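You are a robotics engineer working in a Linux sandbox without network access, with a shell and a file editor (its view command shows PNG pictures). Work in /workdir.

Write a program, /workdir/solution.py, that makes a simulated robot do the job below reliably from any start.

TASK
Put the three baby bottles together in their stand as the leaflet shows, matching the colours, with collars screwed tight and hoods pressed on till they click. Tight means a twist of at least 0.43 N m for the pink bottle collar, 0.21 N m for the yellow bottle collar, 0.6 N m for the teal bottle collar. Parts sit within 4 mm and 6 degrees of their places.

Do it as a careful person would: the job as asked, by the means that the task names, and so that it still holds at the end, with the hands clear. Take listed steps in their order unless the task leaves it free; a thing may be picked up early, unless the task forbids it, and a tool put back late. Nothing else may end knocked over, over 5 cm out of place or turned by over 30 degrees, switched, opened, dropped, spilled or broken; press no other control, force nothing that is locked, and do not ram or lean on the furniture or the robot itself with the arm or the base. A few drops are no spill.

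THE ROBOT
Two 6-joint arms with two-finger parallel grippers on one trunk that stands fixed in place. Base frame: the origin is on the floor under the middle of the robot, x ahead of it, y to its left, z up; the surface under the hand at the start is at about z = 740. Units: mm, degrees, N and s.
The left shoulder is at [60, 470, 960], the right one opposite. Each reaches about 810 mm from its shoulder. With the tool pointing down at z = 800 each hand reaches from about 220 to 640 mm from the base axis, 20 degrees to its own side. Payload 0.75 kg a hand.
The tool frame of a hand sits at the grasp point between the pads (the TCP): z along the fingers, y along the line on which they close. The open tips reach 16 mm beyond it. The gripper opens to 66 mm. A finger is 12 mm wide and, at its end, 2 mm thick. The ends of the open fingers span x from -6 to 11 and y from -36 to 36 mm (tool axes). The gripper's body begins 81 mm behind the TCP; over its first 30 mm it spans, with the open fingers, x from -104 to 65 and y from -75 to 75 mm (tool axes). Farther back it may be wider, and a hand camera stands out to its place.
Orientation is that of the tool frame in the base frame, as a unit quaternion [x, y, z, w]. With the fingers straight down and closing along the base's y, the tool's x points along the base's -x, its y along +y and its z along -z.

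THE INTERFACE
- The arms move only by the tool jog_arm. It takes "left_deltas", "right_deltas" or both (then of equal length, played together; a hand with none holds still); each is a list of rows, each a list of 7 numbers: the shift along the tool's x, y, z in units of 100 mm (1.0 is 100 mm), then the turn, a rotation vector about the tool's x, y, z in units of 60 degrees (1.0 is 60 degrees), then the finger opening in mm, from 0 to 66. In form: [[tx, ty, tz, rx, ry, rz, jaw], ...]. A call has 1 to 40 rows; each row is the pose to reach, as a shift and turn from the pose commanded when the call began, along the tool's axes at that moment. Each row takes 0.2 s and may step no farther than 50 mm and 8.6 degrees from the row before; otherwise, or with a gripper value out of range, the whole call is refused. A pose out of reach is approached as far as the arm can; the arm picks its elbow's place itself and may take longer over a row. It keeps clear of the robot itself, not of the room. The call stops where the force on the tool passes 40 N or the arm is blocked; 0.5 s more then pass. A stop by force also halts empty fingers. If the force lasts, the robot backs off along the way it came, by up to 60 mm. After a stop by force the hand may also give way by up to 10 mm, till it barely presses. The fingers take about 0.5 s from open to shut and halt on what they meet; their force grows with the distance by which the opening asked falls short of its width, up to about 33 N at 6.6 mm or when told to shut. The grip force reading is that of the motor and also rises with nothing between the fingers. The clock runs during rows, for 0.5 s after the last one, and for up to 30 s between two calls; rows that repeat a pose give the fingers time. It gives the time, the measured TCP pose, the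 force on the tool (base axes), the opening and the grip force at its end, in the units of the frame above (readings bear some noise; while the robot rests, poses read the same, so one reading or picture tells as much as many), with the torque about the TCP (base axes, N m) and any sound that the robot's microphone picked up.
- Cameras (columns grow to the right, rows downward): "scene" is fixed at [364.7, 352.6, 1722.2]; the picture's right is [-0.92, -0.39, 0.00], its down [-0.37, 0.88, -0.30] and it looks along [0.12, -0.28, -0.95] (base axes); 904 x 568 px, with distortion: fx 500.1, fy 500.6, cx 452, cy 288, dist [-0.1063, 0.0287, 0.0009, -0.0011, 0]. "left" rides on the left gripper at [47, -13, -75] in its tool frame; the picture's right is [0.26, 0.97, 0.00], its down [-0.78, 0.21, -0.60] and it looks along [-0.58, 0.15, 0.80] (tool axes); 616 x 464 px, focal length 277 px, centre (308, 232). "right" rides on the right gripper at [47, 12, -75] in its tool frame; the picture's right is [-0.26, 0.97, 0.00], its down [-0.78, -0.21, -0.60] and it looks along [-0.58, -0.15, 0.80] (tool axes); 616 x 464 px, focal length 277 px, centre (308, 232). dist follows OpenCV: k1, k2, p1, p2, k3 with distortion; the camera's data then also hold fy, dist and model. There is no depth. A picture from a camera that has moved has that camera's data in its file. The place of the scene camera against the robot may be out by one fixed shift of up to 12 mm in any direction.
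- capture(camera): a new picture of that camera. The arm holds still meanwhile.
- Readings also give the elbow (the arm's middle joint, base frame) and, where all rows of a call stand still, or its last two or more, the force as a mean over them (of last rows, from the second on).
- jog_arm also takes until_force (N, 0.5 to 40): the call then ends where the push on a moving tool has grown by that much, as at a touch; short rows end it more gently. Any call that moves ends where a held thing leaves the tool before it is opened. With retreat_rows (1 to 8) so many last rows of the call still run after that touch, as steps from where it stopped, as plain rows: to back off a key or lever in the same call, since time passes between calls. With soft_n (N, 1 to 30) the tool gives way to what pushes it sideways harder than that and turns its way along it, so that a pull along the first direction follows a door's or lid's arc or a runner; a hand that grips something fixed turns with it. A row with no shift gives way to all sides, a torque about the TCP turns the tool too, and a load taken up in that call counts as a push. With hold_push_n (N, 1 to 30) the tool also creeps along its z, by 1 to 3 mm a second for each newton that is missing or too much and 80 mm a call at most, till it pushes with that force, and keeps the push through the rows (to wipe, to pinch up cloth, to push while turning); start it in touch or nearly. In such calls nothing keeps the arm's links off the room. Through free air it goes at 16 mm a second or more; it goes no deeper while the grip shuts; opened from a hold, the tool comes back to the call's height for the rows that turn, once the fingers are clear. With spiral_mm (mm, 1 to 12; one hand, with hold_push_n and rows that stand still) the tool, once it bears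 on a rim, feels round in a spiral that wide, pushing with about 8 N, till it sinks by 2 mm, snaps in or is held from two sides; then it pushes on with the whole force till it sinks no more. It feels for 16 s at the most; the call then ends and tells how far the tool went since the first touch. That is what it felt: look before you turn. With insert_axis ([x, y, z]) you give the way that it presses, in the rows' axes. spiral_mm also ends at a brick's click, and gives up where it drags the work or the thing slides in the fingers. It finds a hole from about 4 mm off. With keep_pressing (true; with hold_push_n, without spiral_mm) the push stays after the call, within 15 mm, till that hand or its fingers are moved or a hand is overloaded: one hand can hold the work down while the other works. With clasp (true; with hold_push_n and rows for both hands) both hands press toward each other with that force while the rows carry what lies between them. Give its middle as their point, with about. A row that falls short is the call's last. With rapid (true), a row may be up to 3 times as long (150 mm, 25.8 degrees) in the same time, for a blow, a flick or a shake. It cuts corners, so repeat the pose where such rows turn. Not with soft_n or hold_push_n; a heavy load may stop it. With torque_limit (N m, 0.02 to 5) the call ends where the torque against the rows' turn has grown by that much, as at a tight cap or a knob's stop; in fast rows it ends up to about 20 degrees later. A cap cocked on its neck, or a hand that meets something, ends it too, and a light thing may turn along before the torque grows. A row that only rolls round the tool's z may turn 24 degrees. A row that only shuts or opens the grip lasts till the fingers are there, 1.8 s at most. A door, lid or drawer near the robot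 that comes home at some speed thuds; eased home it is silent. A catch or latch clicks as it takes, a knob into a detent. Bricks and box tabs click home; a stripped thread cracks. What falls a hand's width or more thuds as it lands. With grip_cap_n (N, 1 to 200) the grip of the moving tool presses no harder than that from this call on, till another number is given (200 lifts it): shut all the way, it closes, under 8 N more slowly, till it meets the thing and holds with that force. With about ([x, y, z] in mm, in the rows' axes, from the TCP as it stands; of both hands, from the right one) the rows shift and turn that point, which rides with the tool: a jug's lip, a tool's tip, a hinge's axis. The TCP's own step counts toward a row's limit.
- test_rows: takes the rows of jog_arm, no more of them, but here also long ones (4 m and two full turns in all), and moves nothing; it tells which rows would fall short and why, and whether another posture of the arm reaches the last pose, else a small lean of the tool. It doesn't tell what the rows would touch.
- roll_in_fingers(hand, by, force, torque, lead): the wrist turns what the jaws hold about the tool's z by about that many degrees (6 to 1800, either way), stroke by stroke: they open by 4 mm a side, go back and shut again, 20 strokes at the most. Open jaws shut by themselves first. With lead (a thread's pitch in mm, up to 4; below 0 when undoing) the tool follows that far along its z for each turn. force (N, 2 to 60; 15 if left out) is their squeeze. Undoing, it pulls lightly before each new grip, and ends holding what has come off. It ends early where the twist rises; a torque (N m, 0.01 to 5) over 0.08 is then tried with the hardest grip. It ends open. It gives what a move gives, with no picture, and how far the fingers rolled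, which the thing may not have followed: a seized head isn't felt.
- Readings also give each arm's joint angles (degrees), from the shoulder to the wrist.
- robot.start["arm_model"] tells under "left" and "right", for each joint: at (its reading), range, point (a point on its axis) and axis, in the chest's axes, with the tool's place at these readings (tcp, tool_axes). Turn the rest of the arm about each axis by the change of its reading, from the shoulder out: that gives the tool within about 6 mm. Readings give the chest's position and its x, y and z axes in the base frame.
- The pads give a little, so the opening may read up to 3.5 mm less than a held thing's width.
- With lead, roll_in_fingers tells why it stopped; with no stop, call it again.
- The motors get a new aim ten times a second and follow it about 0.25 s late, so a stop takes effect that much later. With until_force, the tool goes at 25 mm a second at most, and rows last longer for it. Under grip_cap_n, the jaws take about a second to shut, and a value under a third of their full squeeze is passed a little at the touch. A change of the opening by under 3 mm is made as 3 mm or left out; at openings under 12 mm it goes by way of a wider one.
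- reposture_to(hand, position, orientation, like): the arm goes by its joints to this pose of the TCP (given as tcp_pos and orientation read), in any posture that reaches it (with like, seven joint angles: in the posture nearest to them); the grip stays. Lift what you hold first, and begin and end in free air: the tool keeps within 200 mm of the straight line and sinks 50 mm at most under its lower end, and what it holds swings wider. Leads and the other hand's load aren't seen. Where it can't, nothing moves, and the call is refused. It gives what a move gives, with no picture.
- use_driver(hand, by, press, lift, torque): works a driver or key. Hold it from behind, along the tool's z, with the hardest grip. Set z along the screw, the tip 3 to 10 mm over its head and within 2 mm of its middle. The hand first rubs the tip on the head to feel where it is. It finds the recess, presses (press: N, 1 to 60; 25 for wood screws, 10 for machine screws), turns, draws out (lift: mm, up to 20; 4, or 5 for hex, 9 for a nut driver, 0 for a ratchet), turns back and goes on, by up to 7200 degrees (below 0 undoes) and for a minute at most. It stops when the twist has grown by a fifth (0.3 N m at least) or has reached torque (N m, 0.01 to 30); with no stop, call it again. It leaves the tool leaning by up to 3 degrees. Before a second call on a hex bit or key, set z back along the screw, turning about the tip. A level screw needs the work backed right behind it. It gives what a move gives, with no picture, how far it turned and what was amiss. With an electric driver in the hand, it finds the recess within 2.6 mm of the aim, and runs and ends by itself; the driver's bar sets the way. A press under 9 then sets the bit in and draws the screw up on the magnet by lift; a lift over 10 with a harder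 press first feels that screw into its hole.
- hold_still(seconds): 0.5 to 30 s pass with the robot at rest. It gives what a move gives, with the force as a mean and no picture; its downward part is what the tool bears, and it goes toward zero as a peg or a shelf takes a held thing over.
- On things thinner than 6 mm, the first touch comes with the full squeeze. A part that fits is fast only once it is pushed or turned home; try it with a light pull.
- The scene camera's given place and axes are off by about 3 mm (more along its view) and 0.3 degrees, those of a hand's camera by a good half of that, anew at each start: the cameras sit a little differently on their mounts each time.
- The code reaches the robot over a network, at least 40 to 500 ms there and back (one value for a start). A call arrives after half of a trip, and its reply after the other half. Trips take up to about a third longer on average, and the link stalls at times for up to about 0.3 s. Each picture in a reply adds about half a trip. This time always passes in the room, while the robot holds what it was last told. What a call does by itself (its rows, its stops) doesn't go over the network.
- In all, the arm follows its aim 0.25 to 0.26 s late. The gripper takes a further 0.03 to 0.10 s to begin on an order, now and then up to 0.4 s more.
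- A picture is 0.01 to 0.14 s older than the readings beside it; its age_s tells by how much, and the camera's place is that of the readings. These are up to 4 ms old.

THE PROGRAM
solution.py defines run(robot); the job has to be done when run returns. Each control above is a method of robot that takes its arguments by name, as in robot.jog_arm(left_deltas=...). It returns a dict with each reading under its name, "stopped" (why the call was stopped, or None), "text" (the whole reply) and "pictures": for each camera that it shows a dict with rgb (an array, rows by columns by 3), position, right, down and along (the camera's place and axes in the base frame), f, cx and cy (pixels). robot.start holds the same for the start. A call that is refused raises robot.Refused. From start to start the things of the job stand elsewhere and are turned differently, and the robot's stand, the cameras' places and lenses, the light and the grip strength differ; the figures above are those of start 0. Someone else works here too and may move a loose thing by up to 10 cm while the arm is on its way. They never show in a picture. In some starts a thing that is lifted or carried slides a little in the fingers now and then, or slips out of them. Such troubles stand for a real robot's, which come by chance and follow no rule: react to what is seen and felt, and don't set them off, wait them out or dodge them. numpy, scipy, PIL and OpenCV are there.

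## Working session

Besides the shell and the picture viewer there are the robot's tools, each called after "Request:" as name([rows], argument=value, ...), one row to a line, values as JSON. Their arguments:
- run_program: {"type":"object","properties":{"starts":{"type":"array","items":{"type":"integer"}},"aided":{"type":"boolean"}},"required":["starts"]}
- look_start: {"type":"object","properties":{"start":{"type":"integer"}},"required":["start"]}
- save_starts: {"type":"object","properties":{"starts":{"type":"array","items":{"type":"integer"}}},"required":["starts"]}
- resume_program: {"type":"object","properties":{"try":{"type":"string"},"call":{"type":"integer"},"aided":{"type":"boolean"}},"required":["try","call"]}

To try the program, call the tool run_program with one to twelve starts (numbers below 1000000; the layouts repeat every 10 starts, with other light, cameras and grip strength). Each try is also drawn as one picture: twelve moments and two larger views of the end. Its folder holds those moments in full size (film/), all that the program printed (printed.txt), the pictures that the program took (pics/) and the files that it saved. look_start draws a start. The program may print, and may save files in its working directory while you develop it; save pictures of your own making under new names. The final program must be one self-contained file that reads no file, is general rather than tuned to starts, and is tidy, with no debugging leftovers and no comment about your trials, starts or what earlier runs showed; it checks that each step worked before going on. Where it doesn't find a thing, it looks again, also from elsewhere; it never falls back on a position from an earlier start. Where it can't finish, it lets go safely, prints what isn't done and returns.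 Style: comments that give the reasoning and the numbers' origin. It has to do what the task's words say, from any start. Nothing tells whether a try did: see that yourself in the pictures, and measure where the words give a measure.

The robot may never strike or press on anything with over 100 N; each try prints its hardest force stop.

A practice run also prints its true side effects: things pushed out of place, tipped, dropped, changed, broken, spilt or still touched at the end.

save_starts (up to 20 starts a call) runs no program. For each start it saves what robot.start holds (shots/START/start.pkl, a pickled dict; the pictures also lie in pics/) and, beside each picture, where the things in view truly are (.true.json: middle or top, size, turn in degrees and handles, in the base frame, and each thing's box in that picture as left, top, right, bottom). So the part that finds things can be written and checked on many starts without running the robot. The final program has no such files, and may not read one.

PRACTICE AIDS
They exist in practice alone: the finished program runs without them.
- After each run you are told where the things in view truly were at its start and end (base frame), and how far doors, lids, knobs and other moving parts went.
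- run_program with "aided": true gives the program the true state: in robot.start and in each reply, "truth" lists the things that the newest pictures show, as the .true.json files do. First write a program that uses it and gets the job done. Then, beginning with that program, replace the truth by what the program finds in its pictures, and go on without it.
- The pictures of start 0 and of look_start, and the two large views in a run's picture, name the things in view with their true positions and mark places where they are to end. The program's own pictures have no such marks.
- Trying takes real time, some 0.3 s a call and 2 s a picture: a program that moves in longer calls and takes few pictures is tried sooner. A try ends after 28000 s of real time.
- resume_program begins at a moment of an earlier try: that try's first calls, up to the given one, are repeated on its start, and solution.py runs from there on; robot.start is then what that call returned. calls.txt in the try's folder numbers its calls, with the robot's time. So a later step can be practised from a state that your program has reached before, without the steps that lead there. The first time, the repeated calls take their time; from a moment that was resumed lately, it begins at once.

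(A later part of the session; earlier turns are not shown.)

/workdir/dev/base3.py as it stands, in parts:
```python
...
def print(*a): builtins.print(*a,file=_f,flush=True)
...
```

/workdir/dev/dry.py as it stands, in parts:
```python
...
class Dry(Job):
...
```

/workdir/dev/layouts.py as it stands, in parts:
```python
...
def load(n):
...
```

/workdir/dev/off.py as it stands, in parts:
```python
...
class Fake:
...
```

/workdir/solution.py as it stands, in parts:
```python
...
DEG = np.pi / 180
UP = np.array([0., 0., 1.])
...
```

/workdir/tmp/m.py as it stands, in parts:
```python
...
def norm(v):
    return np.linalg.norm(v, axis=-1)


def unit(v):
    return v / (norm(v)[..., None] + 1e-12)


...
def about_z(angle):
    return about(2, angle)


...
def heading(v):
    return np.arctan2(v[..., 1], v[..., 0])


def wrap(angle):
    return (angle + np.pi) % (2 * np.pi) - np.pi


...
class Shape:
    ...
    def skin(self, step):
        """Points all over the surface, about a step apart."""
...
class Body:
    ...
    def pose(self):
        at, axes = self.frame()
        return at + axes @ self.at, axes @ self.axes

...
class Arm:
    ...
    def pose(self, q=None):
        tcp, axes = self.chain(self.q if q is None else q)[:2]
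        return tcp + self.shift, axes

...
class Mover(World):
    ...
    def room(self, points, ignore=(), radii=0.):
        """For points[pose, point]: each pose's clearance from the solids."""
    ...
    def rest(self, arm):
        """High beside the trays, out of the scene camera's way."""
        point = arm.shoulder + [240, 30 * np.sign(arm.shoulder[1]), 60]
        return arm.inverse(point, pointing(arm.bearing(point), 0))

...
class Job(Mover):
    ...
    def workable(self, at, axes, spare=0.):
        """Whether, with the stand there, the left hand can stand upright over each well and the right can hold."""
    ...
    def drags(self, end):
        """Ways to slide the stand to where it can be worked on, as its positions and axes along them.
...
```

```bash
cd /workdir && cat src/f_world.py src/g_moves.py
```

```text
# --------------------------------------------------------------------------------------------------------- things

class Thing(Body):
    # For a first search: the height and size of the patch of its paint that each kind shows from above.
    PATCHES = dict(tray=(10, (170, 260)), stand=(36, STAND_SIZE[:2]), bottle=(77, (36, 36)), teat=(12, (30, 30)),
                   collar=(15, (44, 44)), hood=(25, (44, 44)))

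    def __init__(self, belief, kind, paint):
        shape = Tray() if kind == 'tray' else Stand() if kind == 'stand' else part_shape(kind, paint)
        super().__init__(belief, f'{paint} {kind}' if paint in COLOURS else kind, shape, paint)
        self.kind, self.part = kind, isinstance(shape, Turned)
        self.skin = shape.skin(10)
        self.known = self.seen = self.missed = False


class World:
    """The arms, the cameras and the things, kept up to date from pictures."""
    GOOD = .6                       # the share of a thing's expected edges that a picture must show
    SURPRISE = 6.                   # sigmas by which a fit may differ from what was believed

    def __init__(self, robot):
        self.robot, self.belief = robot, Belief()
        self.left, self.right = self.arms = [Arm(robot, self.belief, name) for name in ('left', 'right')]
        for arm in self.arms:
            arm.camera = Camera(robot, self.belief, arm.name, arm)
        self.overhead = Camera(robot, self.belief, 'scene')
        self.trays = [Thing(self.belief, 'tray', 'tray') for _ in range(2)]
        self.stand = Thing(self.belief, 'stand', 'wood')
        self.collars, self.hoods, self.bottles = ({colour: Thing(self.belief, kind, colour) for colour in COLOURS}
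                                                  for kind in ('collar', 'hood', 'bottle'))
        self.teats = [Thing(self.belief, 'teat', 'amber') for _ in COLOURS]
        self.labels = np.zeros((3, 3))
        self.things = [member for member in self.belief.members if isinstance(member, Thing)]

    def solids(self):
        room = [(shape, np.zeros(3), np.eye(3), shape) for shape in (TABLE, PLATFORM)]
        return (room + [(thing.shape, *thing.pose(), thing) for thing in self.things if thing.known]
                + self.left.solids() + self.right.solids())

    def floor(self, point):
        """The height of what a loose part stands on there."""
        for tray in self.trays:
            at, axes = tray.pose()
            if tray.known and (abs((point - at) @ axes) < Tray.HALF)[:2].all():
                return TABLE_Z + TRAY_FLOOR
        return TABLE_Z

    def photograph(self, camera):
        return View(camera, self.robot.capture(camera=camera.name)['pictures'][camera.name], self.solids)

    def relative(self, view, thing):
        """The thing's middle, and how the errors twist the thing about it as seen from the camera."""
        at, axes = thing.pose()
        middle = at + axes @ thing.shape.middle
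        return middle, thing.motion(middle) - view.camera.motion(middle)

    def update(self, view, things):
        """Corrects the belief by those of the things that the picture shows where expected. Gives all fits.

        The largest go first, and each narrows the search for the next. The update is worked out anew from the
        same start each time, as the first corrections are too large to be linear.
        """
        belief, fits, taken = self.belief, {}, []
        prior, total = belief.cov, np.zeros(len(belief.cov))
        extents = {thing: edges.weights.sum() for thing in things for edges in [view.edges(thing, *thing.pose())] if edges}
        queue = sorted(extents, key=lambda thing: (thing.name != 'finger', -extents[thing]))
        again = []
        while queue:
            thing = queue.pop(0)
            jac = self.relative(view, thing)[1]
            doubt = jac @ belief.cov @ jac.T
            fit = fits[thing] = view.fit(thing, *thing.pose(), doubt)
            if not fit:
                continue
            fit.good = fit.extent > 24 and fit.quality > self.GOOD and fit.surprise < self.SURPRISE
            if not fit.good:
                if thing not in again and len(taken) < len(extents) // 2:
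                    again.append(thing)
                    queue.append(thing)
                continue
            taken.append(fit)
            for _ in range(2 if len(taken) < 5 else 1):
                matrix, vector = np.zeros_like(prior), np.zeros_like(total)
                for other in taken:
                    middle, jac = self.relative(view, other.thing)
                    own, pull = view.evidence(other, *other.thing.pose(), middle)
                    blunt = np.linalg.inv(np.eye(6) + own @ view.vagueness(other.thing, middle))
                    matrix += jac.T @ blunt @ own @ jac
                    vector += jac.T @ blunt @ pull
                cov = np.linalg.solve(np.eye(len(prior)) + prior @ matrix, prior)
                step = cov @ (vector + matrix @ total) - total
                belief.cov, total = (cov + cov.T) / 2, total + step
                belief.nudge(step)
                view.refresh()
        return {thing: fit for thing, fit in fits.items() if fit}

    def candidates(self, view, thing):
        """Fits of a loose thing at the likely places all over the picture."""
        height, size = thing.PATCHES[thing.kind]
        tries = 8 if thing.kind == 'teat' else 4
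        for spot, yaw in view.spots(thing.paint, TABLE_Z + height, size):
            owner = view.trace(view.project(spot[None]))[2][0]
            if thing.kind == 'bottle':
                spot = spot + 20 * unit((spot - view.eye) * [1, 1, 0])      # the band shows on the near side
            at = np.r_[spot[:2], self.floor(spot) if thing.part else TABLE_Z]
            if self.taken(thing, at) or thing.part and owner not in (None, TABLE, thing, *self.trays):
                continue
            fit = view.fit(thing, at, about_z(yaw), np.diag(np.r_[7, 7, 1, np.array([.3, .3, 3]) * DEG] ** 2))
            if fit and fit.extent > 30 and fit.quality > self.GOOD:
                fit.quality *= view.fill(fit) if thing.part else 1
                if fit.quality > self.GOOD:
                    yield fit
            tries -= 1
            if not tries:
                return

    def taken(self, thing, at):
        return any(norm((at - other.point())[:2]) < (30 if thing.part else 100) for other in self.things
                   if other.known and other is not thing and other.part == thing.part)

    def search(self, view, things):
        """Finds what it can of these loose things. Where two would fit one place, the better fit has it."""
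        found = {}
        for fit in sorted((fit for thing in things for fit in self.candidates(view, thing)), key=lambda f: -f.quality):
            thing, (at, axes) = fit.thing, fit.pose
            if thing not in found and not self.taken(thing, at):
                at[2] = self.floor(at) if thing.part else TABLE_Z
                thing.put(None, at, about_z(heading(axes[:, 0])), (10, 10, .2), (.05, .05, 0 if thing.part else 3))
                thing.known, found[thing] = True, fit
        view.refresh()
        self.update(view, found)
        return found

    def read_labels(self, view):
        """Adds up how much of each colour the stand's sides show at each well."""
        at, axes = self.stand.pose()
        side = np.sign(axes[:, 1] @ (view.eye - at))
        patch = np.mgrid[-24:25:6, :1, 12:25:4].reshape(3, -1).T + [0, side * STAND_SIZE[1] / 2, 0]
        pixels = view.project(at + (self.stand.shape.wells[:, None] + patch) @ axes.T)
        _, paint, owners = (a.reshape(pixels.shape[:2]) for a in view.trace(pixels.reshape(-1, 2)))
        seen = view.shows(pixels) & (owners == self.stand) & (paint == PAINT['dark wood'])
        looks = view.sample(view.looks, pixels)
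        for k, colour in enumerate(COLOURS):
            self.labels[:, k] += np.mean(seen * likeness(looks, PAINT[colour]), axis=1)

    def look(self, *cameras):
        """Updates all that the cameras show, and searches for loose things that are not where they were."""
        for thing in self.things:
            thing.seen = thing.missed = False
        for camera in cameras:
            view = self.photograph(camera)
            known = [thing for thing in self.things if thing.known]
            fingers = camera.parent.fingers if camera.parent and camera.parent.gap > 40 else []
            view.fits = self.update(view, fingers + known)
            for thing in known:
                fit = view.fits.get(thing)
                if fit and not fit.good and fit.extent > 60:
                    # Perhaps it has slid in the fingers, or been nudged.
                    doubt = np.diag(np.repeat([6, 6 * DEG if thing.parent else DEG], 3) ** 2)
                    fit = view.fit(thing, *thing.pose(), doubt)
                    if fit and fit.extent > 60 and fit.quality > self.GOOD + .15:
                        thing.loosen(*((6, 6) if thing.parent else ((6, 6, 0), (0, 0, 0 if thing.part else 3))))
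                        view.fits |= self.update(view, [thing])
                    thing.missed |= not view.fits[thing].good
                thing.seen |= thing in view.fits and view.fits[thing].good
            for part in (False, True):
                lost = [thing for thing in self.things if thing.part == part and not thing.parent
                        and (thing.missed and not thing.seen or not thing.known)]
                for thing, fit in self.search(view, lost).items():
                    thing.seen, view.fits[thing] = True, fit
            if self.stand.seen and camera.parent:
                self.read_labels(view)
        return view


# --------------------------------------------------------------------------------------------------------- moving

class Mover(World):
    """Moves that keep clear of all that is known."""
    FAR = 40.                       # clearances are not worked out beyond this
    MARGIN = 18.                    # on the way: the arm cuts corners and sags by up to a centimetre

    def other(self, arm):
        return self.left if arm is self.right else self.right

    def room(self, points, ignore=(), radii=0.):
        """For points[pose, point]: each pose's clearance from the solids."""
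        least = np.full(points.shape[:2], self.FAR) + radii
        for shape, at, axes, owner in self.solids():
            if owner not in ignore:
                near = norm(points - (at + axes @ shape.middle)) - shape.radius < least
                if near.any():
                    least[near] = np.minimum(least[near], shape.distance((points[near] - at) @ axes))
        return (least - radii).min(1)

    def clearance(self, arm, postures, jaw=None, ignore=(), load=True):
        half = np.array([0, (max(arm.jaw, arm.gap) if jaw is None else jaw) / 2, 0])
        skin = [arm.skins[0], arm.skins[1] - half, arm.skins[2] + half]
        if arm.held and load:
            skin.append(arm.held.at + arm.held.skin @ arm.held.axes.T)
        tcp, axes, joints, _ = arm.chain(postures)
        hand = tcp[:, None] + np.vstack(skin) @ axes.swapaxes(1, 2)
        forearm = joints[:, 2:3] + np.linspace(0, 1, 9)[:, None] * (joints[:, 4:5] - joints[:, 2:3])
        radii = np.r_[np.zeros(hand.shape[1]), np.full(9, 42.)]
        return self.room(np.hstack([hand, forearm]) + arm.shift, (arm, *arm.fingers, arm.held, *ignore), radii)

    def raised(self, arm, q, height):
        """The posture so much higher, drawn back toward the shoulder as far as the reach demands."""
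        tcp, axes = arm.pose(q)
        back = np.outer(np.arange(0, 200, 10), about_z(q[0])[:, 0])
        postures = arm.inverse(tcp + height * UP - back, axes)
        return postures[np.argmax(arm.allows(postures))]

    def route(self, arm, stops):
        """Joint lines through these postures. Where the wrist bends through straight, it does so unrolled."""
        path = [stops[0][None]]
        for a, b in zip(stops, stops[1:]):
            if a[4] * b[4] < 0:
                middle = a + a[4] / (a[4] - b[4]) * (b - a)
                for bend in np.sign([a[4], b[4]]) * 12 * DEG:
                    path.append(arm.sweep(path[-1][-1], np.r_[middle[:3], 0, bend, middle[3] + middle[5]]))
            path += [arm.sweep(path[-1][-1], b), b[None]]
        return np.vstack(path[1:])

    def travel(self, arm, goal):
        """Goes to a posture by the lowest route that is clear."""
        start = arm.q
        ends = self.clearance(arm, np.array([start, goal]))
        routes = [[]]
        for height in (30, 60, 100, 150):
            up, over = self.raised(arm, start, height), self.raised(arm, goal, height)
            routes += [[up], [over], [up, over]]
        routes += [[up, self.rest(arm), over]]
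        for vias in routes:
            if np.isnan(vias).any():
                continue
            path = self.route(arm, [start, *vias, goal])
            apart = norm(arm.pose(path)[0][:, None] - arm.pose(np.array([start, goal]))[0])
            if (self.clearance(arm, path) > np.minimum((ends + .25 * apart).min(1) - 1, self.MARGIN)).all():
                return self.go(arm, path)
        raise Failed(f'the {arm.name} arm has no clear way')

    def go(self, arm, path, free=True):
        if not arm.allows(path, 0).all():
            raise Failed(f'the {arm.name} arm cannot reach')
        stopped = arm.follow(path, free)
        if stopped:
            raise Failed(f'the {arm.name} arm was stopped: {stopped}')

    def shift(self, arm, tcp, axes=None, step=12., within=np.inf):
        """A short straight move; made again while friction leaves the hand farther off than `within`."""
        axes = arm.pose()[1] if axes is None else axes
        for _ in range(3):
            self.go(arm, arm.line(arm.q, tcp, axes, step))
            if norm(arm.pose()[0] - tcp) < within:
                break

    def rest(self, arm):
        """High beside the trays, out of the scene camera's way."""
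        point = arm.shoulder + [240, 30 * np.sign(arm.shoulder[1]), 60]
        return arm.inverse(point, pointing(arm.bearing(point), 0))

    def park(self, arm):
        if abs(arm.q - self.rest(arm)).max() > 8 * DEG:
            self.travel(arm, self.rest(arm))

    def inspect(self, arm, target, yaw, tilt, distance, lowest=930.):
        """Brings the hand's camera to look at a point, as nearly from this heading, tilt and distance as it can."""
        offs = np.mgrid[-60:61:15, -30:21:10, -60:91:30].reshape(3, -1).T
        offs = offs[np.argsort(norm(offs / [20, 12, 50]), kind='stable')]
        axes = pointing(yaw + offs[:, 0] * DEG, tilt + offs[:, 1] * DEG)
        # The fingers hide the lower half of the picture; the middle of the upper half is 14 degrees off their line.
        tcp = target - (axes @ (arm.camera.at + np.outer(distance + offs[:, 2], unit(np.array([-.25, 0, 1]))))[..., None])[..., 0]
        postures = arm.inverse(tcp, axes)
        for q in postures[arm.allows(postures, 6 * DEG) & (tcp[:, 2] > lowest) & (self.strain(postures) < 3)]:
            if self.clearance(arm, q[None], 66)[0] > 30:
                arm.jaw = arm.jaw if arm.held else 66.
                return self.travel(arm, q)
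        raise Failed(f'the {arm.name} arm finds no place to look from')

    @staticmethod
    def strain(q):
        """A cost for postures that are hard to steer: elbow nearly straight or shut, wrist nearly straight or rolled."""
        q = abs(np.nan_to_num(q)) / DEG
        return (np.maximum(50 - q[..., 2], 0) ** 2 / 300 + np.maximum(q[..., 2] - 125, 0) / 3
                + np.maximum(25 - q[..., 4], 0) / 4 + np.maximum(q[..., 3] - 55, 0) / 8)

    def choose(self, arm, tcp, axes, cost, way, jaw, ignore=(), least=2., wanted=10.):
        """Index and cost of the best pose among many, or None and inf. `way` are offsets that must be clear too."""
        postures = arm.inverse(tcp[:, None] + way, axes[:, None])
        smooth = abs(np.diff(np.nan_to_num(postures), axis=1)).max((1, 2)) < 40 * DEG
        cost = np.where(arm.allows(postures).all(1) & smooth, cost + self.strain(postures).max(1), np.inf)
        best, best_cost = None, np.inf
        for i in np.argsort(cost):
            if cost[i] >= best_cost:
                break
            room = self.clearance(arm, postures[i], jaw, ignore, load=False).min()
            if room > least and cost[i] + max(wanted - room, 0) / 2 < best_cost:
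                best, best_cost = i, cost[i] + max(wanted - room, 0) / 2
        return best, best_cost
```

```bash
cd /workdir && cat src/h_job.py; cat dev/harness.py dev/dry.py dev/dry10.sh
```

```text
# -------------------------------------------------------------------------------------------------------- the job

TIGHT = dict(pink=.43, yellow=.21, teal=.6)     # N m, from the task


class Handling:
    """How a kind of part is taken and put in its seat."""

    def __init__(self, pad, height, jaw, force, gaps, tilts, seat, stages):
        self.pad = np.array([3.5, 0, pad])      # the point between the pads that goes on the part's axis ...
        self.height = height                    # ... this far above its base
        self.jaw, self.force, self.gaps = jaw, force, gaps      # opening before, squeeze, openings of a sound hold
        self.tilts = np.radians(tilts)          # of the hand, the best first; tilting lengthens the reach
        self.seat = seat                        # height of its base above the base of what it goes on
        self.stages = stages                    # heights above the seat at which it is lined up by eye


HANDLING = dict(bottle=Handling(0, 80, 66, 20, (48, 56), (20, 30, 40, 50), WELL_FLOOR, (55, 35)),
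                teat=Handling(10, 18.5, 48, 10, (10, 34), (20, 30, 10, 40), 111, (30, 12)),
                collar=Handling(10, 9.5, 64, 15, (42, 49), (25, 32, 18, 40), 113, (52, 16)),
                hood=Handling(4, 24, 64, 8, (38, 48), (25, 32, 18, 40), 14, (44, 12)))


class Job(Mover):
    def __init__(self, robot):
        super().__init__(robot)
        self.wells = {}             # colour: middle of its well's floor, in the stand's frame

    # ------------------------------------------------------------------------------------------------ the survey

    def survey(self):
        """Finds everything. The views from the hands also teach each arm its errors."""
        for arm in self.arms:
            self.park(arm)
        self.look(self.overhead)
        for swing, tilt in ((35, 30), (10, 40), (55, 20)):
            for arm in self.arms:
                side = np.sign(arm.shoulder[1])
                ahead = np.r_[arm.shoulder[:2] + [450, -200 * side], TABLE_Z]
                tray = min((tray.point() for tray in self.trays if tray.known), key=lambda p: norm(p - ahead), default=ahead)
                stand = self.stand.point() if self.stand.known else ahead * [1, 0, 1]
                for target, off in ((tray, -swing), (tray, swing), (stand, swing / 2)):
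                    self.inspect(arm, target + 30 * UP, arm.bearing(target) + side * off * DEG, tilt * DEG, 340)
                    self.look(arm.camera)
                self.park(arm)
            orders = sorted(permutations(range(3)), key=lambda order: -self.labels[order, range(3)].sum())
            best, second = (self.labels[order, range(3)].sum() for order in orders[:2])
            missing = [thing.name for thing in self.things if not thing.known and thing.kind != 'tray']
            missing += ['labels on the stand'] * int(best - second < .5)
            if not missing:
                self.wells = dict(zip(COLOURS, self.stand.shape.wells[list(orders[0])]))
                return
        raise Failed('could not find: ' + ', '.join(missing))

    # ------------------------------------------------------------------------------------------------- the stand

    def holding(self, well, normal, ignore):
        """The pose from which the right hand moves in to hold the bottle in a well, just above the stand; or None."""
        off = np.radians([0, -8, 8, -16, 16])
        axes = pointing(normal + off, 80 * DEG)
        tcp = well + 63 * UP - 3 * axes[..., 2]
        way = np.linspace(0, 1, 5)[:, None] * (35 * UP - 70 * axes[:, None, :, 2])
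        i, _ = self.choose(self.right, tcp, axes, abs(off) * 5, way, 66, ignore, 1., 8.)
        return None if i is None else (tcp[i] + way[i, -1], axes[i])

    def normal(self, axes):
        """The heading across the stand, away from the right arm."""
        return heading(axes[:, 1] * np.sign(axes[1, 1]))

    def workable(self, at, axes, spare=0.):
        """Whether, with the stand there, the left hand can stand upright over each well and the right can hold."""
        wells = at + self.stand.shape.wells @ axes.T
        if norm((wells - self.left.shoulder)[:, :2]).max() > 560 - spare:       # its reach above a teat is 575
            return False
        if norm((wells - self.right.shoulder)[:, :2]).max() > 675 - spare:      # for collars, at a tilt of 32 degrees
            return False
        ignore = (self.stand, self.left, *self.left.fingers, *self.collars.values(), *self.bottles.values(), *self.teats)
        return all(self.holding(well, self.normal(axes), ignore) for well in wells)

    def drags(self, end):
        """Ways to slide the stand to where it can be worked on, as its positions and axes along them.

        The end nearer the left arm leads toward the robot and the rest trails, which takes the least twist.
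        """
        at, axes = self.stand.pose()
        lead, t = end * [1, 1, 0], np.linspace(0, 1, 46)
        rim = self.stand.skin[self.stand.skin[:, 2] < 15]
        ignore = (TABLE, self.stand, *self.arms, *self.left.fingers, *self.right.fingers)
        offs = np.mgrid[-20:61:20, -40:101:20, -30:21:10].reshape(3, -1).T
        for dx, dy, yaw in offs[np.argsort(norm(offs / [20, 20, 10]), kind='stable')]:
            # A row that points at the robot, a little left of the middle, is as near as can be to both shoulders.
            goal = np.array([345 + dx, 90 + dy, TABLE_Z])
            swing = wrap(np.pi + (yaw - 10) * DEG - heading(axes @ lead))
            last = about_z(swing) @ axes
            if self.room((goal + rim @ last.T)[None], ignore)[0] < 10 or not self.workable(goal, last, 15):
                continue
            for power, bulge in ((1, 0), (.7, 0), (1.5, 0), (1, 40), (1, -40), (1.5, 40), (.7, -40)):
                turned = about_z(swing * (t ** power if power >= 1 else 1 - (1 - t) ** (1 / power))) @ axes
                a, b = at + axes @ lead, goal + last @ lead
                ats = a + np.outer(t, b - a) + np.outer(4 * t * (1 - t) * bulge, unit(np.cross(UP, b - a))) - turned @ lead
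                room = self.room(ats[:, None] + rim @ turned.swapaxes(1, 2), ignore)
                if (room > np.minimum(room[0] - 3 + 15 * t, 12)).all():
                    yield ats, turned

    def bring_stand(self):
        """Slides the empty stand within reach of both hands, by the wall of an end well."""
        arm, stand = self.left, self.stand
        for _ in range(4):
            if self.workable(*stand.pose()):
                return
            at, axes = stand.pose()
            end = min(stand.shape.wells[::2], key=lambda well: norm(at + axes @ well - arm.shoulder))
            walls = [end + unit(end) * 37.5, end + [0, 35, 0], end - [0, 35, 0]]    # middles of its three thin walls
            grips = [(wall + 27 * UP - local @ [3.5, 0, 8], local, tilt)
                     for wall in walls for side in (1, -1) for tilt in (0, 15, 30)
                     for local in [pointing(heading(wall - end) + side * np.pi / 2, tilt * DEG)]]
            for ats, turned in islice(self.drags(end), 12):
                best, best_cost = None, np.inf
                for point, local, tilt in grips:
                    path = arm.inverse(ats + turned @ point, turned @ local)
                    above = arm.inverse(ats[::45] + turned[::45] @ point + 50 * UP, turned[::45] @ local)
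                    cost = self.strain(path).max() + tilt / 15
                    if (cost < best_cost and arm.allows(np.vstack([path, above]), 8 * DEG).all()
                            and abs(np.diff(path, axis=0)).max() < 10 * DEG
                            and self.clearance(arm, np.vstack([path[::3], above]), 40, [stand]).min() > 5):
                        best, best_cost = (point, local, above[0]), cost
                if best:
                    break
            else:
                raise Failed('there is no way to bring the stand within reach of both hands')
            point, local, above = best
            arm.jaw = 42.
            self.travel(arm, above)
            self.look(arm.camera)
            now, now_axes = stand.pose()
            if not stand.seen or norm(now - at) > 8:
                continue
            self.shift(arm, now + now_axes @ point, now_axes @ local, 8., within=2.)
            arm.grip(0)
            if 10 < arm.gap < 22:
                self.go(arm, arm.inverse(ats + turned @ point + np.outer(np.linspace(1, 0, 46), now - at), turned @ local))
                stand.put(None, ats[-1], turned[-1], (6, 6, .2), (.05, .05, 4), ats[-1] + turned[-1] @ point)
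            arm.grip(36)
            self.shift(arm, arm.pose()[0] + 50 * UP)
            self.inspect(arm, stand.point(30), arm.bearing(stand.point()), 20 * DEG, 280)
            self.look(arm.camera, self.overhead)
        raise Failed('the stand could not be brought within reach of both hands')

    def watch(self, arm):
        """Has the idle hand's camera look on from its own side."""
        at, axes = self.stand.pose()
        yaw = self.normal(axes) + (np.pi if arm is self.left else 0)
        self.inspect(arm, at + 110 * UP, yaw + wrap(arm.bearing(at) - yaw) / 2, 45 * DEG, 340, 900)

    # ---------------------------------------------------------------------------------------- taking and putting

    def placing(self, arm, how, seat, axes, grip, ignore):
        """The best of many tool axes for putting a part, whose base is at `grip` in the tool's frame, on a seat."""
        off = wrap(heading(axes[..., 2]) - arm.bearing(seat))
        return self.choose(arm, seat - axes @ grip, axes, abs(off) * 2, np.outer([0, 15, how.stages[0]], UP),
                           how.jaw, ignore, 2., 12.)

    def plan_grip(self, arm, thing, seat):
        """Tool axes for taking a standing part, such that it can also be put on its seat; None if there are none."""
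        how, offs = HANDLING[thing.kind], np.arange(-90, 91, 15) * DEG
        best, best_cost = None, np.inf
        for rank, tilt in enumerate(how.tilts):
            if rank >= best_cost:
                break
            axes = pointing(arm.bearing(thing.point()) + offs, tilt)
            back = -axes[:, None, :, 2] * np.linspace(0, self.back_off(thing), 4)[:, None]
            way = np.concatenate([back[:, ::-1], np.tile(np.outer([15, 35], UP), (len(offs), 1, 1))], axis=1)
            i, cost = self.choose(arm, thing.point(how.height) - axes @ how.pad, axes, abs(offs) * 2 + rank, way,
                                  how.jaw, [thing], .5, 8.)
            if cost < best_cost:
                grip = how.pad - how.height * axes[i, 2]
                cost += self.placing(arm, how, seat, pointing(arm.bearing(seat) + offs, tilt), grip, [thing])[1]
                if cost < best_cost:
                    best, best_cost = axes[i], cost
        return best, best_cost

    @staticmethod
    def back_off(thing):
        """From where the open fingers are well clear of a part, and the camera sees all of it."""
        return thing.shape.height - HANDLING[thing.kind].height + 45

    def take(self, arm, thing, seat):
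        how = HANDLING[thing.kind]
        axes, _ = self.plan_grip(arm, thing, seat)
        if axes is None:
            raise Failed(f'the {thing.name} cannot be reached')
        target = lambda: thing.point(how.height) - axes @ how.pad
        planned, arm.jaw = target(), how.jaw
        self.travel(arm, arm.inverse(planned - self.back_off(thing) * axes[:, 2], axes))
        self.look(arm.camera)
        if not thing.seen or norm(target() - planned) > 8:
            raise Failed(f'the {thing.name} is not where it was')
        self.shift(arm, target() - 20 * axes[:, 2], axes)
        self.look(arm.camera)
        if thing.missed or norm(target() - planned) > 8:
            raise Failed(f'the {thing.name} is not where it was')
        self.shift(arm, target(), axes, 6., within=1.3)
        arm.grip(0, how.force)
        if not how.gaps[0] < arm.gap < how.gaps[1]:
            raise Failed(f'the {thing.name} is not in the fingers')
        tcp, axes = arm.pose()
        at, thing_axes = (thing.point() - tcp) @ axes, axes.T @ thing.pose()[1]
        arm.held = thing.put(arm, at * [1, 0, 1], thing_axes, (1.5, .5, 1.5), (1, 2, 1), np.zeros(3))
        self.shift(arm, tcp + 35 * UP, step=8.)

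    def line_up(self, arm, seat, height, axes):
        """The tool's pose, near these axes, that has the held part so high above its seat and parallel to it."""
        at, up = seat()
        axes = turn(np.cross(axes @ arm.held.axes[:, 2], up)) @ axes
        return at + height * up - axes @ arm.held.at, axes

    def put(self, arm, base, at):
        """Puts the held part on `base`, with its own base at `at` in that one's frame."""
        thing = arm.held
        how, cameras = HANDLING[thing.kind], (arm.camera, self.other(arm).camera)
        seat = lambda: (base.point() + base.pose()[1] @ at, base.pose()[1][:, 2])
        tilt = np.arccos(-thing.axes[2, 2])
        axes = pointing(arm.bearing(seat()[0]) + np.arange(-90, 91, 15) * DEG, tilt)
        i, _ = self.placing(arm, how, seat()[0], axes, thing.at, [])
        if i is None:
            raise Failed(f'the seat of the {thing.name} cannot be reached')
        axes = axes[i]
        self.travel(arm, arm.inverse(*self.line_up(arm, seat, how.stages[0], axes)))
        thing.loosen((1, .2, 1), (.3, 2, .3), np.zeros(3))
        self.look(*cameras)
        if not thing.seen:
            raise Failed(f'the {thing.name} is not in the fingers')
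        for _ in range(3):
            self.shift(arm, *self.line_up(arm, seat, how.stages[1], axes), 6., within=1.5)
            self.look(*cameras)
            if norm((thing.point() - seat()[0])[:2]) < 1.2:
                break
        self.go(arm, arm.line(arm.q, *self.line_up(arm, seat, -1, axes), 3.), free=False)
        short = (thing.point() - seat()[0])[2]
        self.release(arm, how.jaw)
        thing.put(base, at, np.eye(3), (1, 1, 2), (2, 2, 0))
        self.shift(arm, arm.pose()[0] + (self.back_off(thing) - 10) * UP)
        self.look(*cameras)
        if not thing.seen or norm(thing.at - at) > 4:
            raise Failed(f'the {thing.name} is not seated ({short:.1f}, {thing.at - at})')

    def release(self, arm, jaw):
        arm.grip(jaw)
        arm.held = None

    def fit_parts(self, arm, seats):
        """Puts parts on their seats, the handiest first. `seats` is {part: (base, position in its frame)}."""
        self.watch(self.other(arm))
        point = lambda thing: seats[thing][0].point() + seats[thing][0].pose()[1] @ seats[thing][1]
        while seats:
            thing = min(seats, key=lambda thing: self.plan_grip(arm, thing, point(thing))[1])
            self.take(arm, thing, point(thing))
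            self.put(arm, *seats.pop(thing))

    # ---------------------------------------------------------------------------------------- screwing, pressing

    def tighten(self, colour):
        left, right, bottle, collar = self.left, self.right, self.bottles[colour], self.collars[colour]
        axes = pointing(left.bearing(collar.point()) + 130 * DEG, 0)
        left.jaw, right.jaw = 62., 66.
        self.travel(left, left.inverse(collar.point(66), axes))
        hold = self.holding(bottle.point(-WELL_FLOOR), self.normal(self.stand.pose()[1]), [])
        if not hold:
            raise Failed(f'the {bottle.name} cannot be held')
        self.travel(right, right.inverse(*hold))
        self.look(right.camera)
        self.shift(right, bottle.point(57) - 3 * hold[1][:, 2], hold[1], 8., within=1.5)
        right.grip(0)
        if not 48 < right.gap < 56:
            raise Failed(f'the {bottle.name} is not held')
        self.stand.loosen((1.5, 1.5, 0), (0, 0, .5))
        bottle.loosen(.3, 1)
        turned, goal = 0., 1.25 * TIGHT[colour] + .08
        for _ in range(8):
            collar.loosen((.3, .3, 1.5), .5)
            self.look(left.camera, right.camera)
            self.shift(left, collar.point(17), axes, 8., within=1.2)
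            left.grip(0)
            if not 42 < left.gap < 49:
                raise Failed(f'the {collar.name} is not in the fingers')
            first = left.read[5]
            while left.read[5] < 125 * DEG and -left.torque[2] < goal:
                if not left.roll(min(130 * DEG - left.read[5], 150 * DEG), 5 * DEG, torque_limit=.1):
                    continue
                while left.read[5] < 160 * DEG and abs(left.torque[2]) < goal:
                    left.roll(2 * DEG, 2 * DEG)
                break
            done = abs(left.torque[2]) >= goal
            turned += left.read[5] - first
            left.grip(62)
            if done:
                break
            left.roll(-130 * DEG - left.read[5], 20 * DEG)
        else:
            raise Failed(f'the {collar.name} does not come tight')
        self.shift(left, collar.point(70))
        right.grip(66)
        self.stand.loosen((1.5, 1.5, 0), (0, 0, .5))
        bottle.loosen(.3, 1)
        collar.loosen((.3, .3, 1.5), .5)
        self.look(left.camera, right.camera)
        self.shift(right, *hold)

    def press(self, colour):
        arm, hood = self.left, self.hoods[colour]
        axes = pointing(arm.bearing(hood.point()), 8 * DEG)
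        over = lambda height: hood.point(hood.shape.height + height) - axes @ [3.7, 0, 16.3]
        arm.jaw = 12.
        self.travel(arm, arm.inverse(over(25), axes))
        self.look(arm.camera, self.right.camera)
        self.shift(arm, over(6), axes, 6., within=1.2)
        arm.heard = ''
        self.go(arm, arm.line(arm.q, over(-3), axes, 3.), free=False)
        aim, start, push = arm.aim, over(0), np.zeros(3)
        while 'snap' not in arm.heard and arm.force[2] < 35 and push[2] > -60:
            push += np.r_[.5 * (start - arm.pose()[0])[:2], -3]
            if arm.command(np.array([aim + push @ arm.jacobian(arm.q)[:3] / arm.STIFFNESS] * 2)):
                break
        arm.command(np.linspace(arm.aim, aim, 6)[1:])
        self.shift(arm, over(30), axes)
        if 'snap' not in arm.heard:
            raise Failed(f'the {hood.name} did not click')

    def run(self):
        self.survey()
        self.bring_stand()
        self.fit_parts(self.left, {self.bottles[c]: (self.stand, self.wells[c] + WELL_FLOOR * UP) for c in COLOURS})
        self.fit_parts(self.left, {teat: (self.bottles[c], 111 * UP) for teat, c in zip(self.teats, COLOURS)})
        self.fit_parts(self.right, {self.collars[c]: (self.bottles[c], 113 * UP) for c in COLOURS})
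        self.park(self.right)
        for colour in COLOURS:
            self.tighten(colour)
        self.fit_parts(self.right, {self.hoods[c]: (self.collars[c], 14 * UP) for c in COLOURS})
        self.watch(self.right)
        for colour in COLOURS:
            self.press(colour)
        for arm in self.arms:
            self.park(arm)


def run(robot):
    try:
        Job(robot).run()
    except Failed as reason:
        print('Not done:', reason)
# ---- development harness (not part of the final program)
import pickle, builtins, time, traceback
np.set_printoptions(suppress=True, linewidth=220, precision=1)
_log = open('log.txt', 'w')
def dbg(*a): builtins.print(*a, file=_log, flush=True)
class Spy:
    def __init__(s, robot):
        s._r = robot; s.start = robot.start; s.Refused = robot.Refused; s.calls = []; s.n = 0; s.last = robot.start; s.truth = None
    def __getattr__(s, name):
        def call(**kw):
            r = getattr(s._r, name)(**kw); s.n += 1
            keep = dict(r)
            if r.get('pictures'): keep['pictures'] = {k: {**v, 'rgb': cv2.imencode('.png', v['rgb'])[1]} for k, v in r['pictures'].items()}; s.truth = r.get('truth')
            if name != 'capture': s.last = r
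            s.calls.append((name, kw, keep)); return r
        return call
_run = run
def run(robot):
    spy = Spy(robot); globals()['SPY'] = spy
    try: _run(spy)
    except BaseException: dbg(traceback.format_exc()); raise
    finally: pickle.dump((robot.start, spy.calls), open('calls.pkl', 'wb'))
# dry run of the planning: perfect arm, perfect eyes
import sys; sys.path.insert(0,'/workdir/dev')
from off import *
from layouts import load
class Dry(Job):
    def look(s,*c):
        for t in s.things: t.seen=True; t.missed=False
def dry(n,verbose=False):
    st,_=pickle.load(open(f'/workdir/runs/014_start{n or 10}/calls.pkl','rb')); j=Dry(Fake(st)); tr=load(n); stat=dict(rows=0)
    for th in j.things:
        t=[t for t in tr if th.name.split()[-1]==t['name'].split()[-1] and (th.paint not in COLOURS or th.paint in t['name'])][0]; tr.remove(t)
        th.put(None,[*t['centre'][:2],t['foot_top_z'][0]],about_z(t['yaw']*DEG),0,0); th.known=True
    j.labels=np.eye(3)*3
    for a in j.arms:
        def follow(path,free=True,a=a): a.read=path[-1].copy(); stat['rows']+=len(path); a.gap=a.gap if a.held else a.jaw
        def grip(jaw,force=200,a=a):
            a.jaw=a.gap=jaw
            if jaw==0:
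                th=min([t for t in j.things if t.kind!='tray'],key=lambda t:t.shape.distance(((a.pose()[0]+8*a.pose()[1][:,2]-t.point())@t.pose()[1])[None])[0]); a.gap=dict(stand=14,bottle=53,teat=18,collar=46,hood=44)[th.kind]
        def roll(ang,step,a=a,**o): a.read=a.read+np.eye(6)[5]*ang; a.torque=np.array([0,0,1.]); return 'x'
        def command(aims,a=a,**o): a.heard='snap'
        a.follow,a.grip,a.roll,a.command=follow,grip,roll,command
    for name in('bring_stand','take','put','tighten','press','watch'):
        def wrapd(*x,f=getattr(j,name),name=name):
            t0=time.time(); r0=stat['rows']; th=x[0].held if name=='put' else x[1] if name=='take' else None; f(*x)
            a=x[0] if x and isinstance(x[0],Arm) else j.left
            if verbose: print(f'  {name} {th.name if th else ""} {time.time()-t0:.1f}s rows {stat["rows"]-r0}',(a.q/DEG).round(),'tilt',round(np.arccos(-a.pose()[1][2,2])/DEG))
            if name=='bring_stand': print(n,'stand',j.stand.point(),round(heading(j.stand.axes[:,0])/DEG),end=' ' if not verbose else '\n')
        setattr(j,name,wrapd)
    t0=time.time()
    try: j.run(); print(n,'ok',stat,f'{time.time()-t0:.0f}s')
    except Failed as e: print(n,'FAILED',e)
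if __name__=='__main__':
    for n in sys.argv[1].split(','): dry(int(n),len(sys.argv)>2)
cd /workdir; export OMP_NUM_THREADS=1; (python3 dev/dry.py 0,1,2,3,4 > tmp/o1 2>&1 & sleep 1; python3 dev/dry.py 5,6,7,8,9 > tmp/o2 2>&1; wait; cat tmp/o1 tmp/o2)
```

```bash
cd /workdir && cat dev/off.py dev/layouts.py; python3 - <<'E'
import sys; sys.path.insert(0,'dev')
from layouts import load
import json
for t in load(5): print(t)
E
ls runs; ls runs/014_start5 runs/014_start5/*|head -50
```

```text
import pickle,sys,glob,time,cv2,numpy as np
np.set_printoptions(suppress=True,precision=1,linewidth=220)
def source(files='abcdef'): return ''.join(open(f).read() for f in sorted(glob.glob('/workdir/src/*.py')) if f.split('/')[-1][0] in files)
open('/workdir/tmp/m.py','w').write(source('abcdefgh')) ; sys.path.insert(0,'/workdir/tmp')
import m; from m import *
class Fake:
    def __init__(s,start): s.start=start
    def capture(s,camera): return s.next
def decode(r):
    r=dict(r); r['pictures']={k:{**v,'rgb':cv2.imdecode(v['rgb'],1)} for k,v in r['pictures'].items()}; return r
def truth_of(th,tr):
    c=[t for t in tr if (th.name.split()[-1]==t['name'].split()[-1]) and (th.paint not in COLOURS or th.paint in t['name'])]
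    return min(c,key=lambda t:norm(np.array(t['centre'])-th.point())) if c else None
def draw(view,fits,sc=1):
    im=cv2.resize(np.clip(view.rgb,0,255).astype(np.uint8),None,fx=sc,fy=sc,interpolation=cv2.INTER_CUBIC)
    for th,f in fits.items():
        if not f: continue
        at,ax=th.pose(); u=view.project(at+f.points@ax.T); e=abs(np.sum((f.pixels-u)*f.normals,1))
        for p,ok in zip(u,(e<1.2)&(f.sure>.3)): cv2.circle(im,tuple((((p+.5)*sc-.5)*8).astype(int)),8,(0,255,0) if ok else (255,0,0),-1,shift=3)
        cv2.putText(im,f'{f.quality:.2f}',tuple((u.mean(0)*sc).astype(int)),0,.4,(0,0,255),1)
    return im
def short(th): return ''.join(w[0] for w in th.name.split()) if ' ' in th.name else th.name[:2]
def replay(path,show=False,keep=None,hook=None):
    st,calls=pickle.load(open(path,'rb')); rb=Fake(st); w=World(rb); tr={}; n=0; ims=[]
    for name,kw,r in calls:
        if name!='capture':
            for a in w.arms: a.note(r)
            continue
        rb.next=decode(r); cam={'scene':w.overhead,'left':w.left.camera,'right':w.right.camera}[kw['camera']]
        for t in r['truth']: tr[t['name'],round(t['centre'][0]/30),round(t['centre'][1]/30)]=t
        t0=time.time(); v=w.look(cam)
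        if hook: hook(w,v)
        if show: print(n,kw['camera'][0],f'{time.time()-t0:.1f}s',' '.join(f"{short(t)}:{f.quality:.2f}/{f.surprise:.1f}{'' if getattr(f,'good',1) else '!%d'%f.extent}" for t,f in v.fits.items() if f))
        if keep and n in keep: ims.append(draw(v,v.fits))
        n+=1
    return w,list(tr.values()),ims
def report(w,tr):
    P=[(t,np.array(truth_of(t,tr)['centre'][:2])) for t in w.things if t.known and truth_of(t,tr)]
    A=np.array([t.point()[:2] for t,_ in P]); B=np.array([p for _,p in P]); a,b=A-A.mean(0),B-B.mean(0)
    ang=np.arctan2(np.sum(a[:,0]*b[:,1]-a[:,1]*b[:,0]),np.sum(a*b)); E=a@about_z(ang)[:2,:2].T-b
    print('shift',A.mean(0)-B.mean(0),f'{ang/DEG:.2f}','missing',[t.name for t in w.things if not t.known],' '.join(f'{short(t)}{norm(e):.1f}' for (t,_),e in zip(P,E)))
if __name__=='__main__':
    keep=[int(k) for k in sys.argv[2].split(',')] if len(sys.argv)>2 else None
    for s in sys.argv[1].split(','):
        w,tr,ims=replay(f'/workdir/runs/014_start{s}/calls.pkl',keep is not None,keep); report(w,tr)
        if keep:
            for a in w.arms: print(a.name,a.offset/DEG,a.sag/DEG*1000,a.shift,a.camera.at)
            ims=[cv2.resize(i,(616,464)) if i.shape[1]!=616 else i for i in ims]; ims+=[ims[0]*0]*(-len(ims)%3)
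            cv2.imwrite('/workdir/tmp/a.png',np.vstack([np.hstack(ims[k:k+3]) for k in range(0,len(ims),3)])[...,::-1])
import json,numpy as np,cv2
def load(n):
    out={}
    for k in (n,n+10):
      for cam in ('scene','left','right'):
        d=json.load(open(f'/workdir/shots/{k}/pics/000_{cam}.true.json'))
        for t in (d if isinstance(d,list) else d['things']):
            key=(t['name'],round(t['centre'][0]/20),round(t['centre'][1]/20))
            if not any(o['name']==t['name'] and np.hypot(*np.subtract(o['centre'],t['centre'])[:2])<15 for o in out.values()): out[key]=t
    import pickle
    for nm,kw,r in pickle.load(open(f'/workdir/runs/014_start{n or 10}/calls.pkl','rb'))[1]:
        for t in r.get('truth') or []:
            if not any(o['name']==t['name'] and np.hypot(*np.subtract(o['centre'],t['centre'])[:2])<15 for o in out.values()): out[len(out)]=t
    return list(out.values())
def px(p): return (int(200-p[1]/3),int(340-p[0]/3))
def draw(things):
    im=np.full((340,400,3),255,np.uint8)
    for s in (470,-470):
        cv2.circle(im,px((60,s)),3,(0,0,0),-1)
        cv2.circle(im,px((60,s)),575//3,(200,200,200),1); cv2.circle(im,px((60,s)),670//3,(230,230,230),1)
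    cv2.line(im,px((175,600)),px((175,-600)),(0,0,0),1)
    for t in things:
        c=np.array(t['centre'][:2]); a=np.radians(t['yaw']); R=np.array([[np.cos(a),-np.sin(a)],[np.sin(a),np.cos(a)]])
        col={'pink':(180,105,255),'yell':(0,200,230),'teal':(160,160,0)}.get(t['name'][:4],(90,90,90))
        if any(k in t['name'] for k in('tray','stand','leaflet')):
            P=np.array([[1,1],[-1,1],[-1,-1],[1,-1]])*np.array(t['size'][:2])/2@R.T+c; cv2.polylines(im,[np.array([px(p) for p in P])],True,col,1)
        else: cv2.circle(im,px(c),int(t['size'][0]/6),col,-1 if 'hood' in t['name'] or 'baby' in t['name'] else 1)
    return im
if __name__=='__main__':
    ims=[draw(load(n)) for n in range(10)]
    for n,i in enumerate(ims): cv2.putText(i,str(n),(5,20),0,.7,(0,0,255),2)
    ims+=[ims[0]*0+255]*2
    cv2.imwrite('/workdir/tmp/a.png',np.vstack([np.hstack(ims[k:k+4]) for k in(0,4,8)]))
{'name': 'wooden bottle stand', 'centre': [564.0, 130.0, 758.0], 'size': [270.0, 84.0, 36.0], 'yaw': -93.0, 'tilt': 0, 'foot_top_z': [740.0, 776.0], 'box': [342, 240, 494, 397]}
{'name': 'pink baby bottle', 'centre': [648.0, 410.0, 804.0], 'size': [54.0, 54.0, 118.0], 'yaw': -96.0, 'tilt': 0, 'foot_top_z': [745.0, 863.0], 'box': [230, 391, 283, 436]}
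{'name': 'bottle teat', 'centre': [554.0, 336.0, 766.0], 'size': [35.0, 35.0, 43.0], 'yaw': -96.0, 'tilt': 0, 'foot_top_z': [745.0, 788.0], 'box': [329, 408, 352, 430]}
{'name': 'yellow baby bottle', 'centre': [732.0, 401.0, 804.0], 'size': [54.0, 54.0, 118.0], 'yaw': -71.0, 'tilt': 0, 'foot_top_z': [745.0, 863.0], 'box': [194, 350, 249, 396]}
{'name': 'bottle teat', 'centre': [639.0, 326.0, 766.0], 'size': [35.0, 35.0, 43.0], 'yaw': -96.0, 'tilt': 0, 'foot_top_z': [745.0, 788.0], 'box': [294, 369, 317, 392]}
{'name': 'teal baby bottle', 'centre': [563.0, 419.0, 804.0], 'size': [54.0, 54.0, 118.0], 'yaw': -46.0, 'tilt': 0, 'foot_top_z': [745.0, 863.0], 'box': [268, 433, 319, 475]}
{'name': 'bottle teat', 'centre': [723.0, 317.0, 766.0], 'size': [35.0, 35.0, 43.0], 'yaw': -96.0, 'tilt': 0, 'foot_top_z': [745.0, 788.0], 'box': [261, 332, 283, 354]}
{'name': 'pink bottle collar', 'centre': [546.0, -126.0, 755.0], 'size': [48.0, 48.0, 20.0], 'yaw': -100.0, 'tilt': 0, 'foot_top_z': [745.0, 765.0], 'box': [509, 201, 537, 228]}
{'name': 'pink bottle hood', 'centre': [364.0, -174.0, 766.0], 'size': [46.0, 46.0, 43.0], 'yaw': -100.0, 'tilt': 0, 'foot_top_z': [745.0, 788.0], 'box': [610, 237, 641, 270]}
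{'name': 'yellow bottle collar', 'centre': [379.0, -95.0, 755.0], 'size': [48.0, 48.0, 20.0], 'yaw': -100.0, 'tilt': 0, 'foot_top_z': [745.0, 765.0], 'box': [577, 270, 606, 299]}
{'name': 'yellow bottle hood', 'centre': [448.0, -189.0, 766.0], 'size': [46.0, 46.0, 43.0], 'yaw': -100.0, 'tilt': 0, 'foot_top_z': [745.0, 788.0], 'box': [576, 203, 605, 236]}
{'name': 'teal bottle collar', 'centre': [462.0, -110.0, 755.0], 'size': [48.0, 48.0, 20.0], 'yaw': -100.0, 'tilt': 0, 'foot_top_z': [745.0, 765.0], 'box': [542, 235, 571, 264]}
{'name': 'teal bottle hood', 'centre': [532.0, -204.0, 766.0], 'size': [46.0, 46.0, 43.0], 'yaw': -100.0, 'tilt': 0, 'foot_top_z': [745.0, 788.0], 'box': [543, 169, 571, 202]}
{'name': 'drying tray', 'centre': [455.0, -150.0, 747.0], 'size': [170.0, 260.0, 14.0], 'yaw': -100.0, 'tilt': 0, 'foot_top_z': [740.0, 754.0], 'box': [491, 161, 657, 317]}
{'name': 'drying tray', 'centre': [643.0, 370.0, 747.0], 'size': [170.0, 260.0, 14.0], 'yaw': -96.0, 'tilt': 0, 'foot_top_z': [740.0, 754.0], 'box': [198, 312, 376, 495]}
{'name': 'leaflet', 'centre': [887.0, 25.0, 873.0], 'size': [420.0, 193.0, 265.0], 'yaw': -99.0, 'tilt': 0, 'foot_top_z': [740.0, 1005.0]}
002_start0
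003_start0
004_start0
005_start0
006_start0
007_start0
008_start0
009_start0
010_start0
011_start0
012_start0
013_start0
014_start1
014_start10
014_start2
014_start3
014_start4
014_start5
014_start6
014_start7
014_start8
014_start9
runs/014_start5/calls.pkl
runs/014_start5/calls.txt
runs/014_start5/film.png
runs/014_start5/log.txt
runs/014_start5/printed.txt
runs/014_start5/solution.py

runs/014_start5:
calls.pkl
calls.txt
film
film.png
log.txt
pics
printed.txt
solution.py

runs/014_start5/film:
00_0s.png
01_8s.png
02_8s.png
03_9s.png
04_17s.png
05_24s.png
06_24s.png
07_33s.png
08_42s.png
09_47s.png
10_47s.png
11_52s.png

runs/014_start5/pics:
000_left.json
000_left.png
000_right.json
000_right.png
000_scene.json
000_scene.png
004_scene.json
004_scene.png
006_left.json
006_left.png
009_left.json
009_left.png
011_left.json
011_left.png
014_left.json
014_left.png
018_right.json
018_right.png
```

View /workdir/shots/5/pics/000_scene.png

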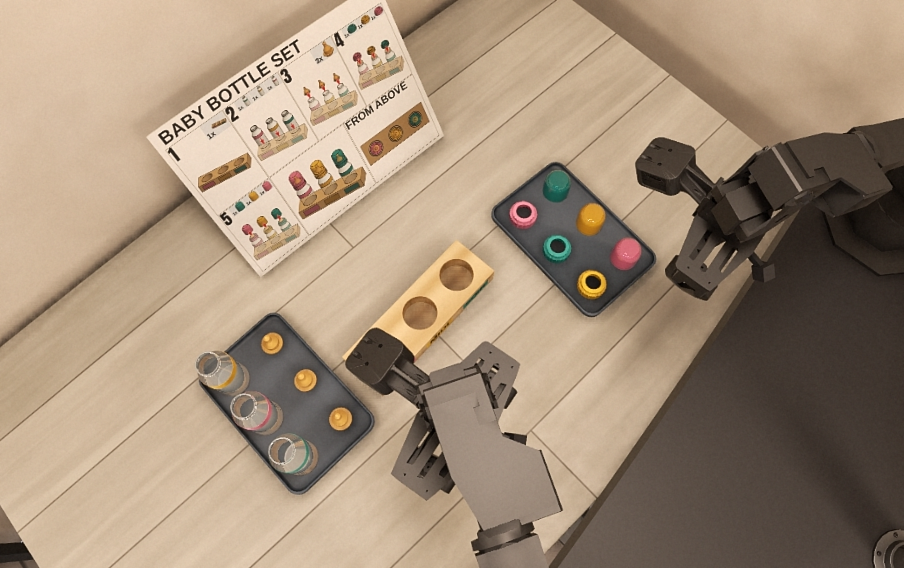

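```bash
cd /workdir && export OMP_NUM_THREADS=1 && cat > tmp/t.py <<'E'
import sys; sys.path.insert(0,'/workdir/dev')
from dry import *
n=5
st,_=pickle.load(open(f'/workdir/runs/014_start{n or 10}/calls.pkl','rb')); j=Dry(Fake(st)); tr=load(n)
for th in j.things:
    t=[t for t in tr if th.name.split()[-1]==t['name'].split()[-1] and (th.paint not in COLOURS or th.paint in t['name'])][0]; tr.remove(t)
    th.put(None,[*t['centre'][:2],t['foot_top_z'][0]],about_z(t['yaw']*DEG),0,0); th.known=True
for a in j.arms: a.read=j.rest(a)
stand=j.stand; arm=j.left
at, axes = stand.pose()
end = min(stand.shape.wells[::2], key=lambda well: norm(at + axes @ well - arm.shoulder))
D=list(islice(j.drags(end),12)); print(len(D))
for ats,turned in D: print(ats[-1],heading(turned[-1][:,0])/DEG)
rim = stand.skin[stand.skin[:, 2] < 15]
ignore = (TABLE, stand, *j.arms, *j.left.fingers, *j.right.fingers)
print(j.room((at+rim@axes.T)[None],ignore))
offs = np.mgrid[-20:61:20, -40:101:20, -30:21:10].reshape(3, -1).T
k=0
for dx, dy, yaw in offs[np.argsort(norm(offs / [20, 20, 10]), kind='stable')]:
    goal = np.array([345 + dx, 90 + dy, TABLE_Z]); swing = wrap(np.pi + (yaw - 10) * DEG - heading(axes @ end)); last=about_z(swing)@axes
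    r=j.room((goal + rim @ last.T)[None], ignore)[0]; w=j.workable(goal,last,15)
    if r>10 and w: print(dx,dy,yaw,r,w)
E
python3 tmp/t.py
```

```text
0
[24.8]
0 0 0 29.757729881340822 True
-20 -20 10 15.000000000000028 True
```

```bash
cd /workdir && export OMP_NUM_THREADS=1 && cat >> tmp/t.py <<'E'
lead, t = end * [1, 1, 0], np.linspace(0, 1, 46)
goal=np.array([345,90,740.]); swing = wrap(np.pi + (0 - 10) * DEG - heading(axes @ end)); last=about_z(swing)@axes
for power, bulge in ((1, 0), (.7, 0), (1.5, 0), (1, 40), (1, -40), (1.5, 40), (.7, -40),(2.5,0),(1,-80),(1,80)):
    turned = about_z(swing * (t ** power if power >= 1 else 1 - (1 - t) ** (1 / power))) @ axes
    a, b = at + axes @ lead, goal + last @ lead
    ats = a + np.outer(t, b - a) + np.outer(4 * t * (1 - t) * bulge, unit(np.cross(UP, b - a))) - turned @ lead
    room = j.room(ats[:, None] + rim @ turned.swapaxes(1, 2), ignore)
    print(power,bulge,room[::2].round().astype(int))
E
python3 tmp/t.py; python3 dev/layouts.py
```

```text
0
[24.8]
0 0 0 29.757729881340822 True
-20 -20 10 15.000000000000028 True
1 0 [25  9  9  8  8 10  8 27 29 34 34 35 37 39 40 40 40 40 40 40 40 40 36]
0.7 0 [25  8  8 12 12 10 14 29 29 33 40 40 40 40 40 40 40 40 40 40 40 40 36]
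1.5 0 [25 11  7  8 10  9 15 23 18 14 12 10 10 11 13 17 23 29 37 39 40 40 35]
1 40 [25 12  9 12  9  8  8  6  2  0  0  0  2  6 10 16 22 30 39 37 36 40 37]
1 -40 [25  6  7  8  7  9  9 40 40 40 40 40 40 40 40 40 40 40 40 40 40 40 34]
1.5 40 [25 14 13 17 21 10  1  0  0  0  0  0  0  0  0  0  0  4 15 21 31 31 36]
0.7 -40 [25  7  9  7  7  6 10 40 40 40 40 40 40 40 40 40 40 40 40 40 40 40 35]
2.5 0 [25 12  9 11 11 15 14 19 12  5  0  0  0  0  0  0  0  0  2 14 22 30 34]
1 -80 [25  7  8  4  0  1  6 11 40 40 40 40 40 40 40 40 40 40 40 40 40 40 33]
1 80 [25 15  9  7  5  0  0 -1 -4 -5 -5 -5 -4 -4  0  0  0  5 17 19 24 29 38]
```

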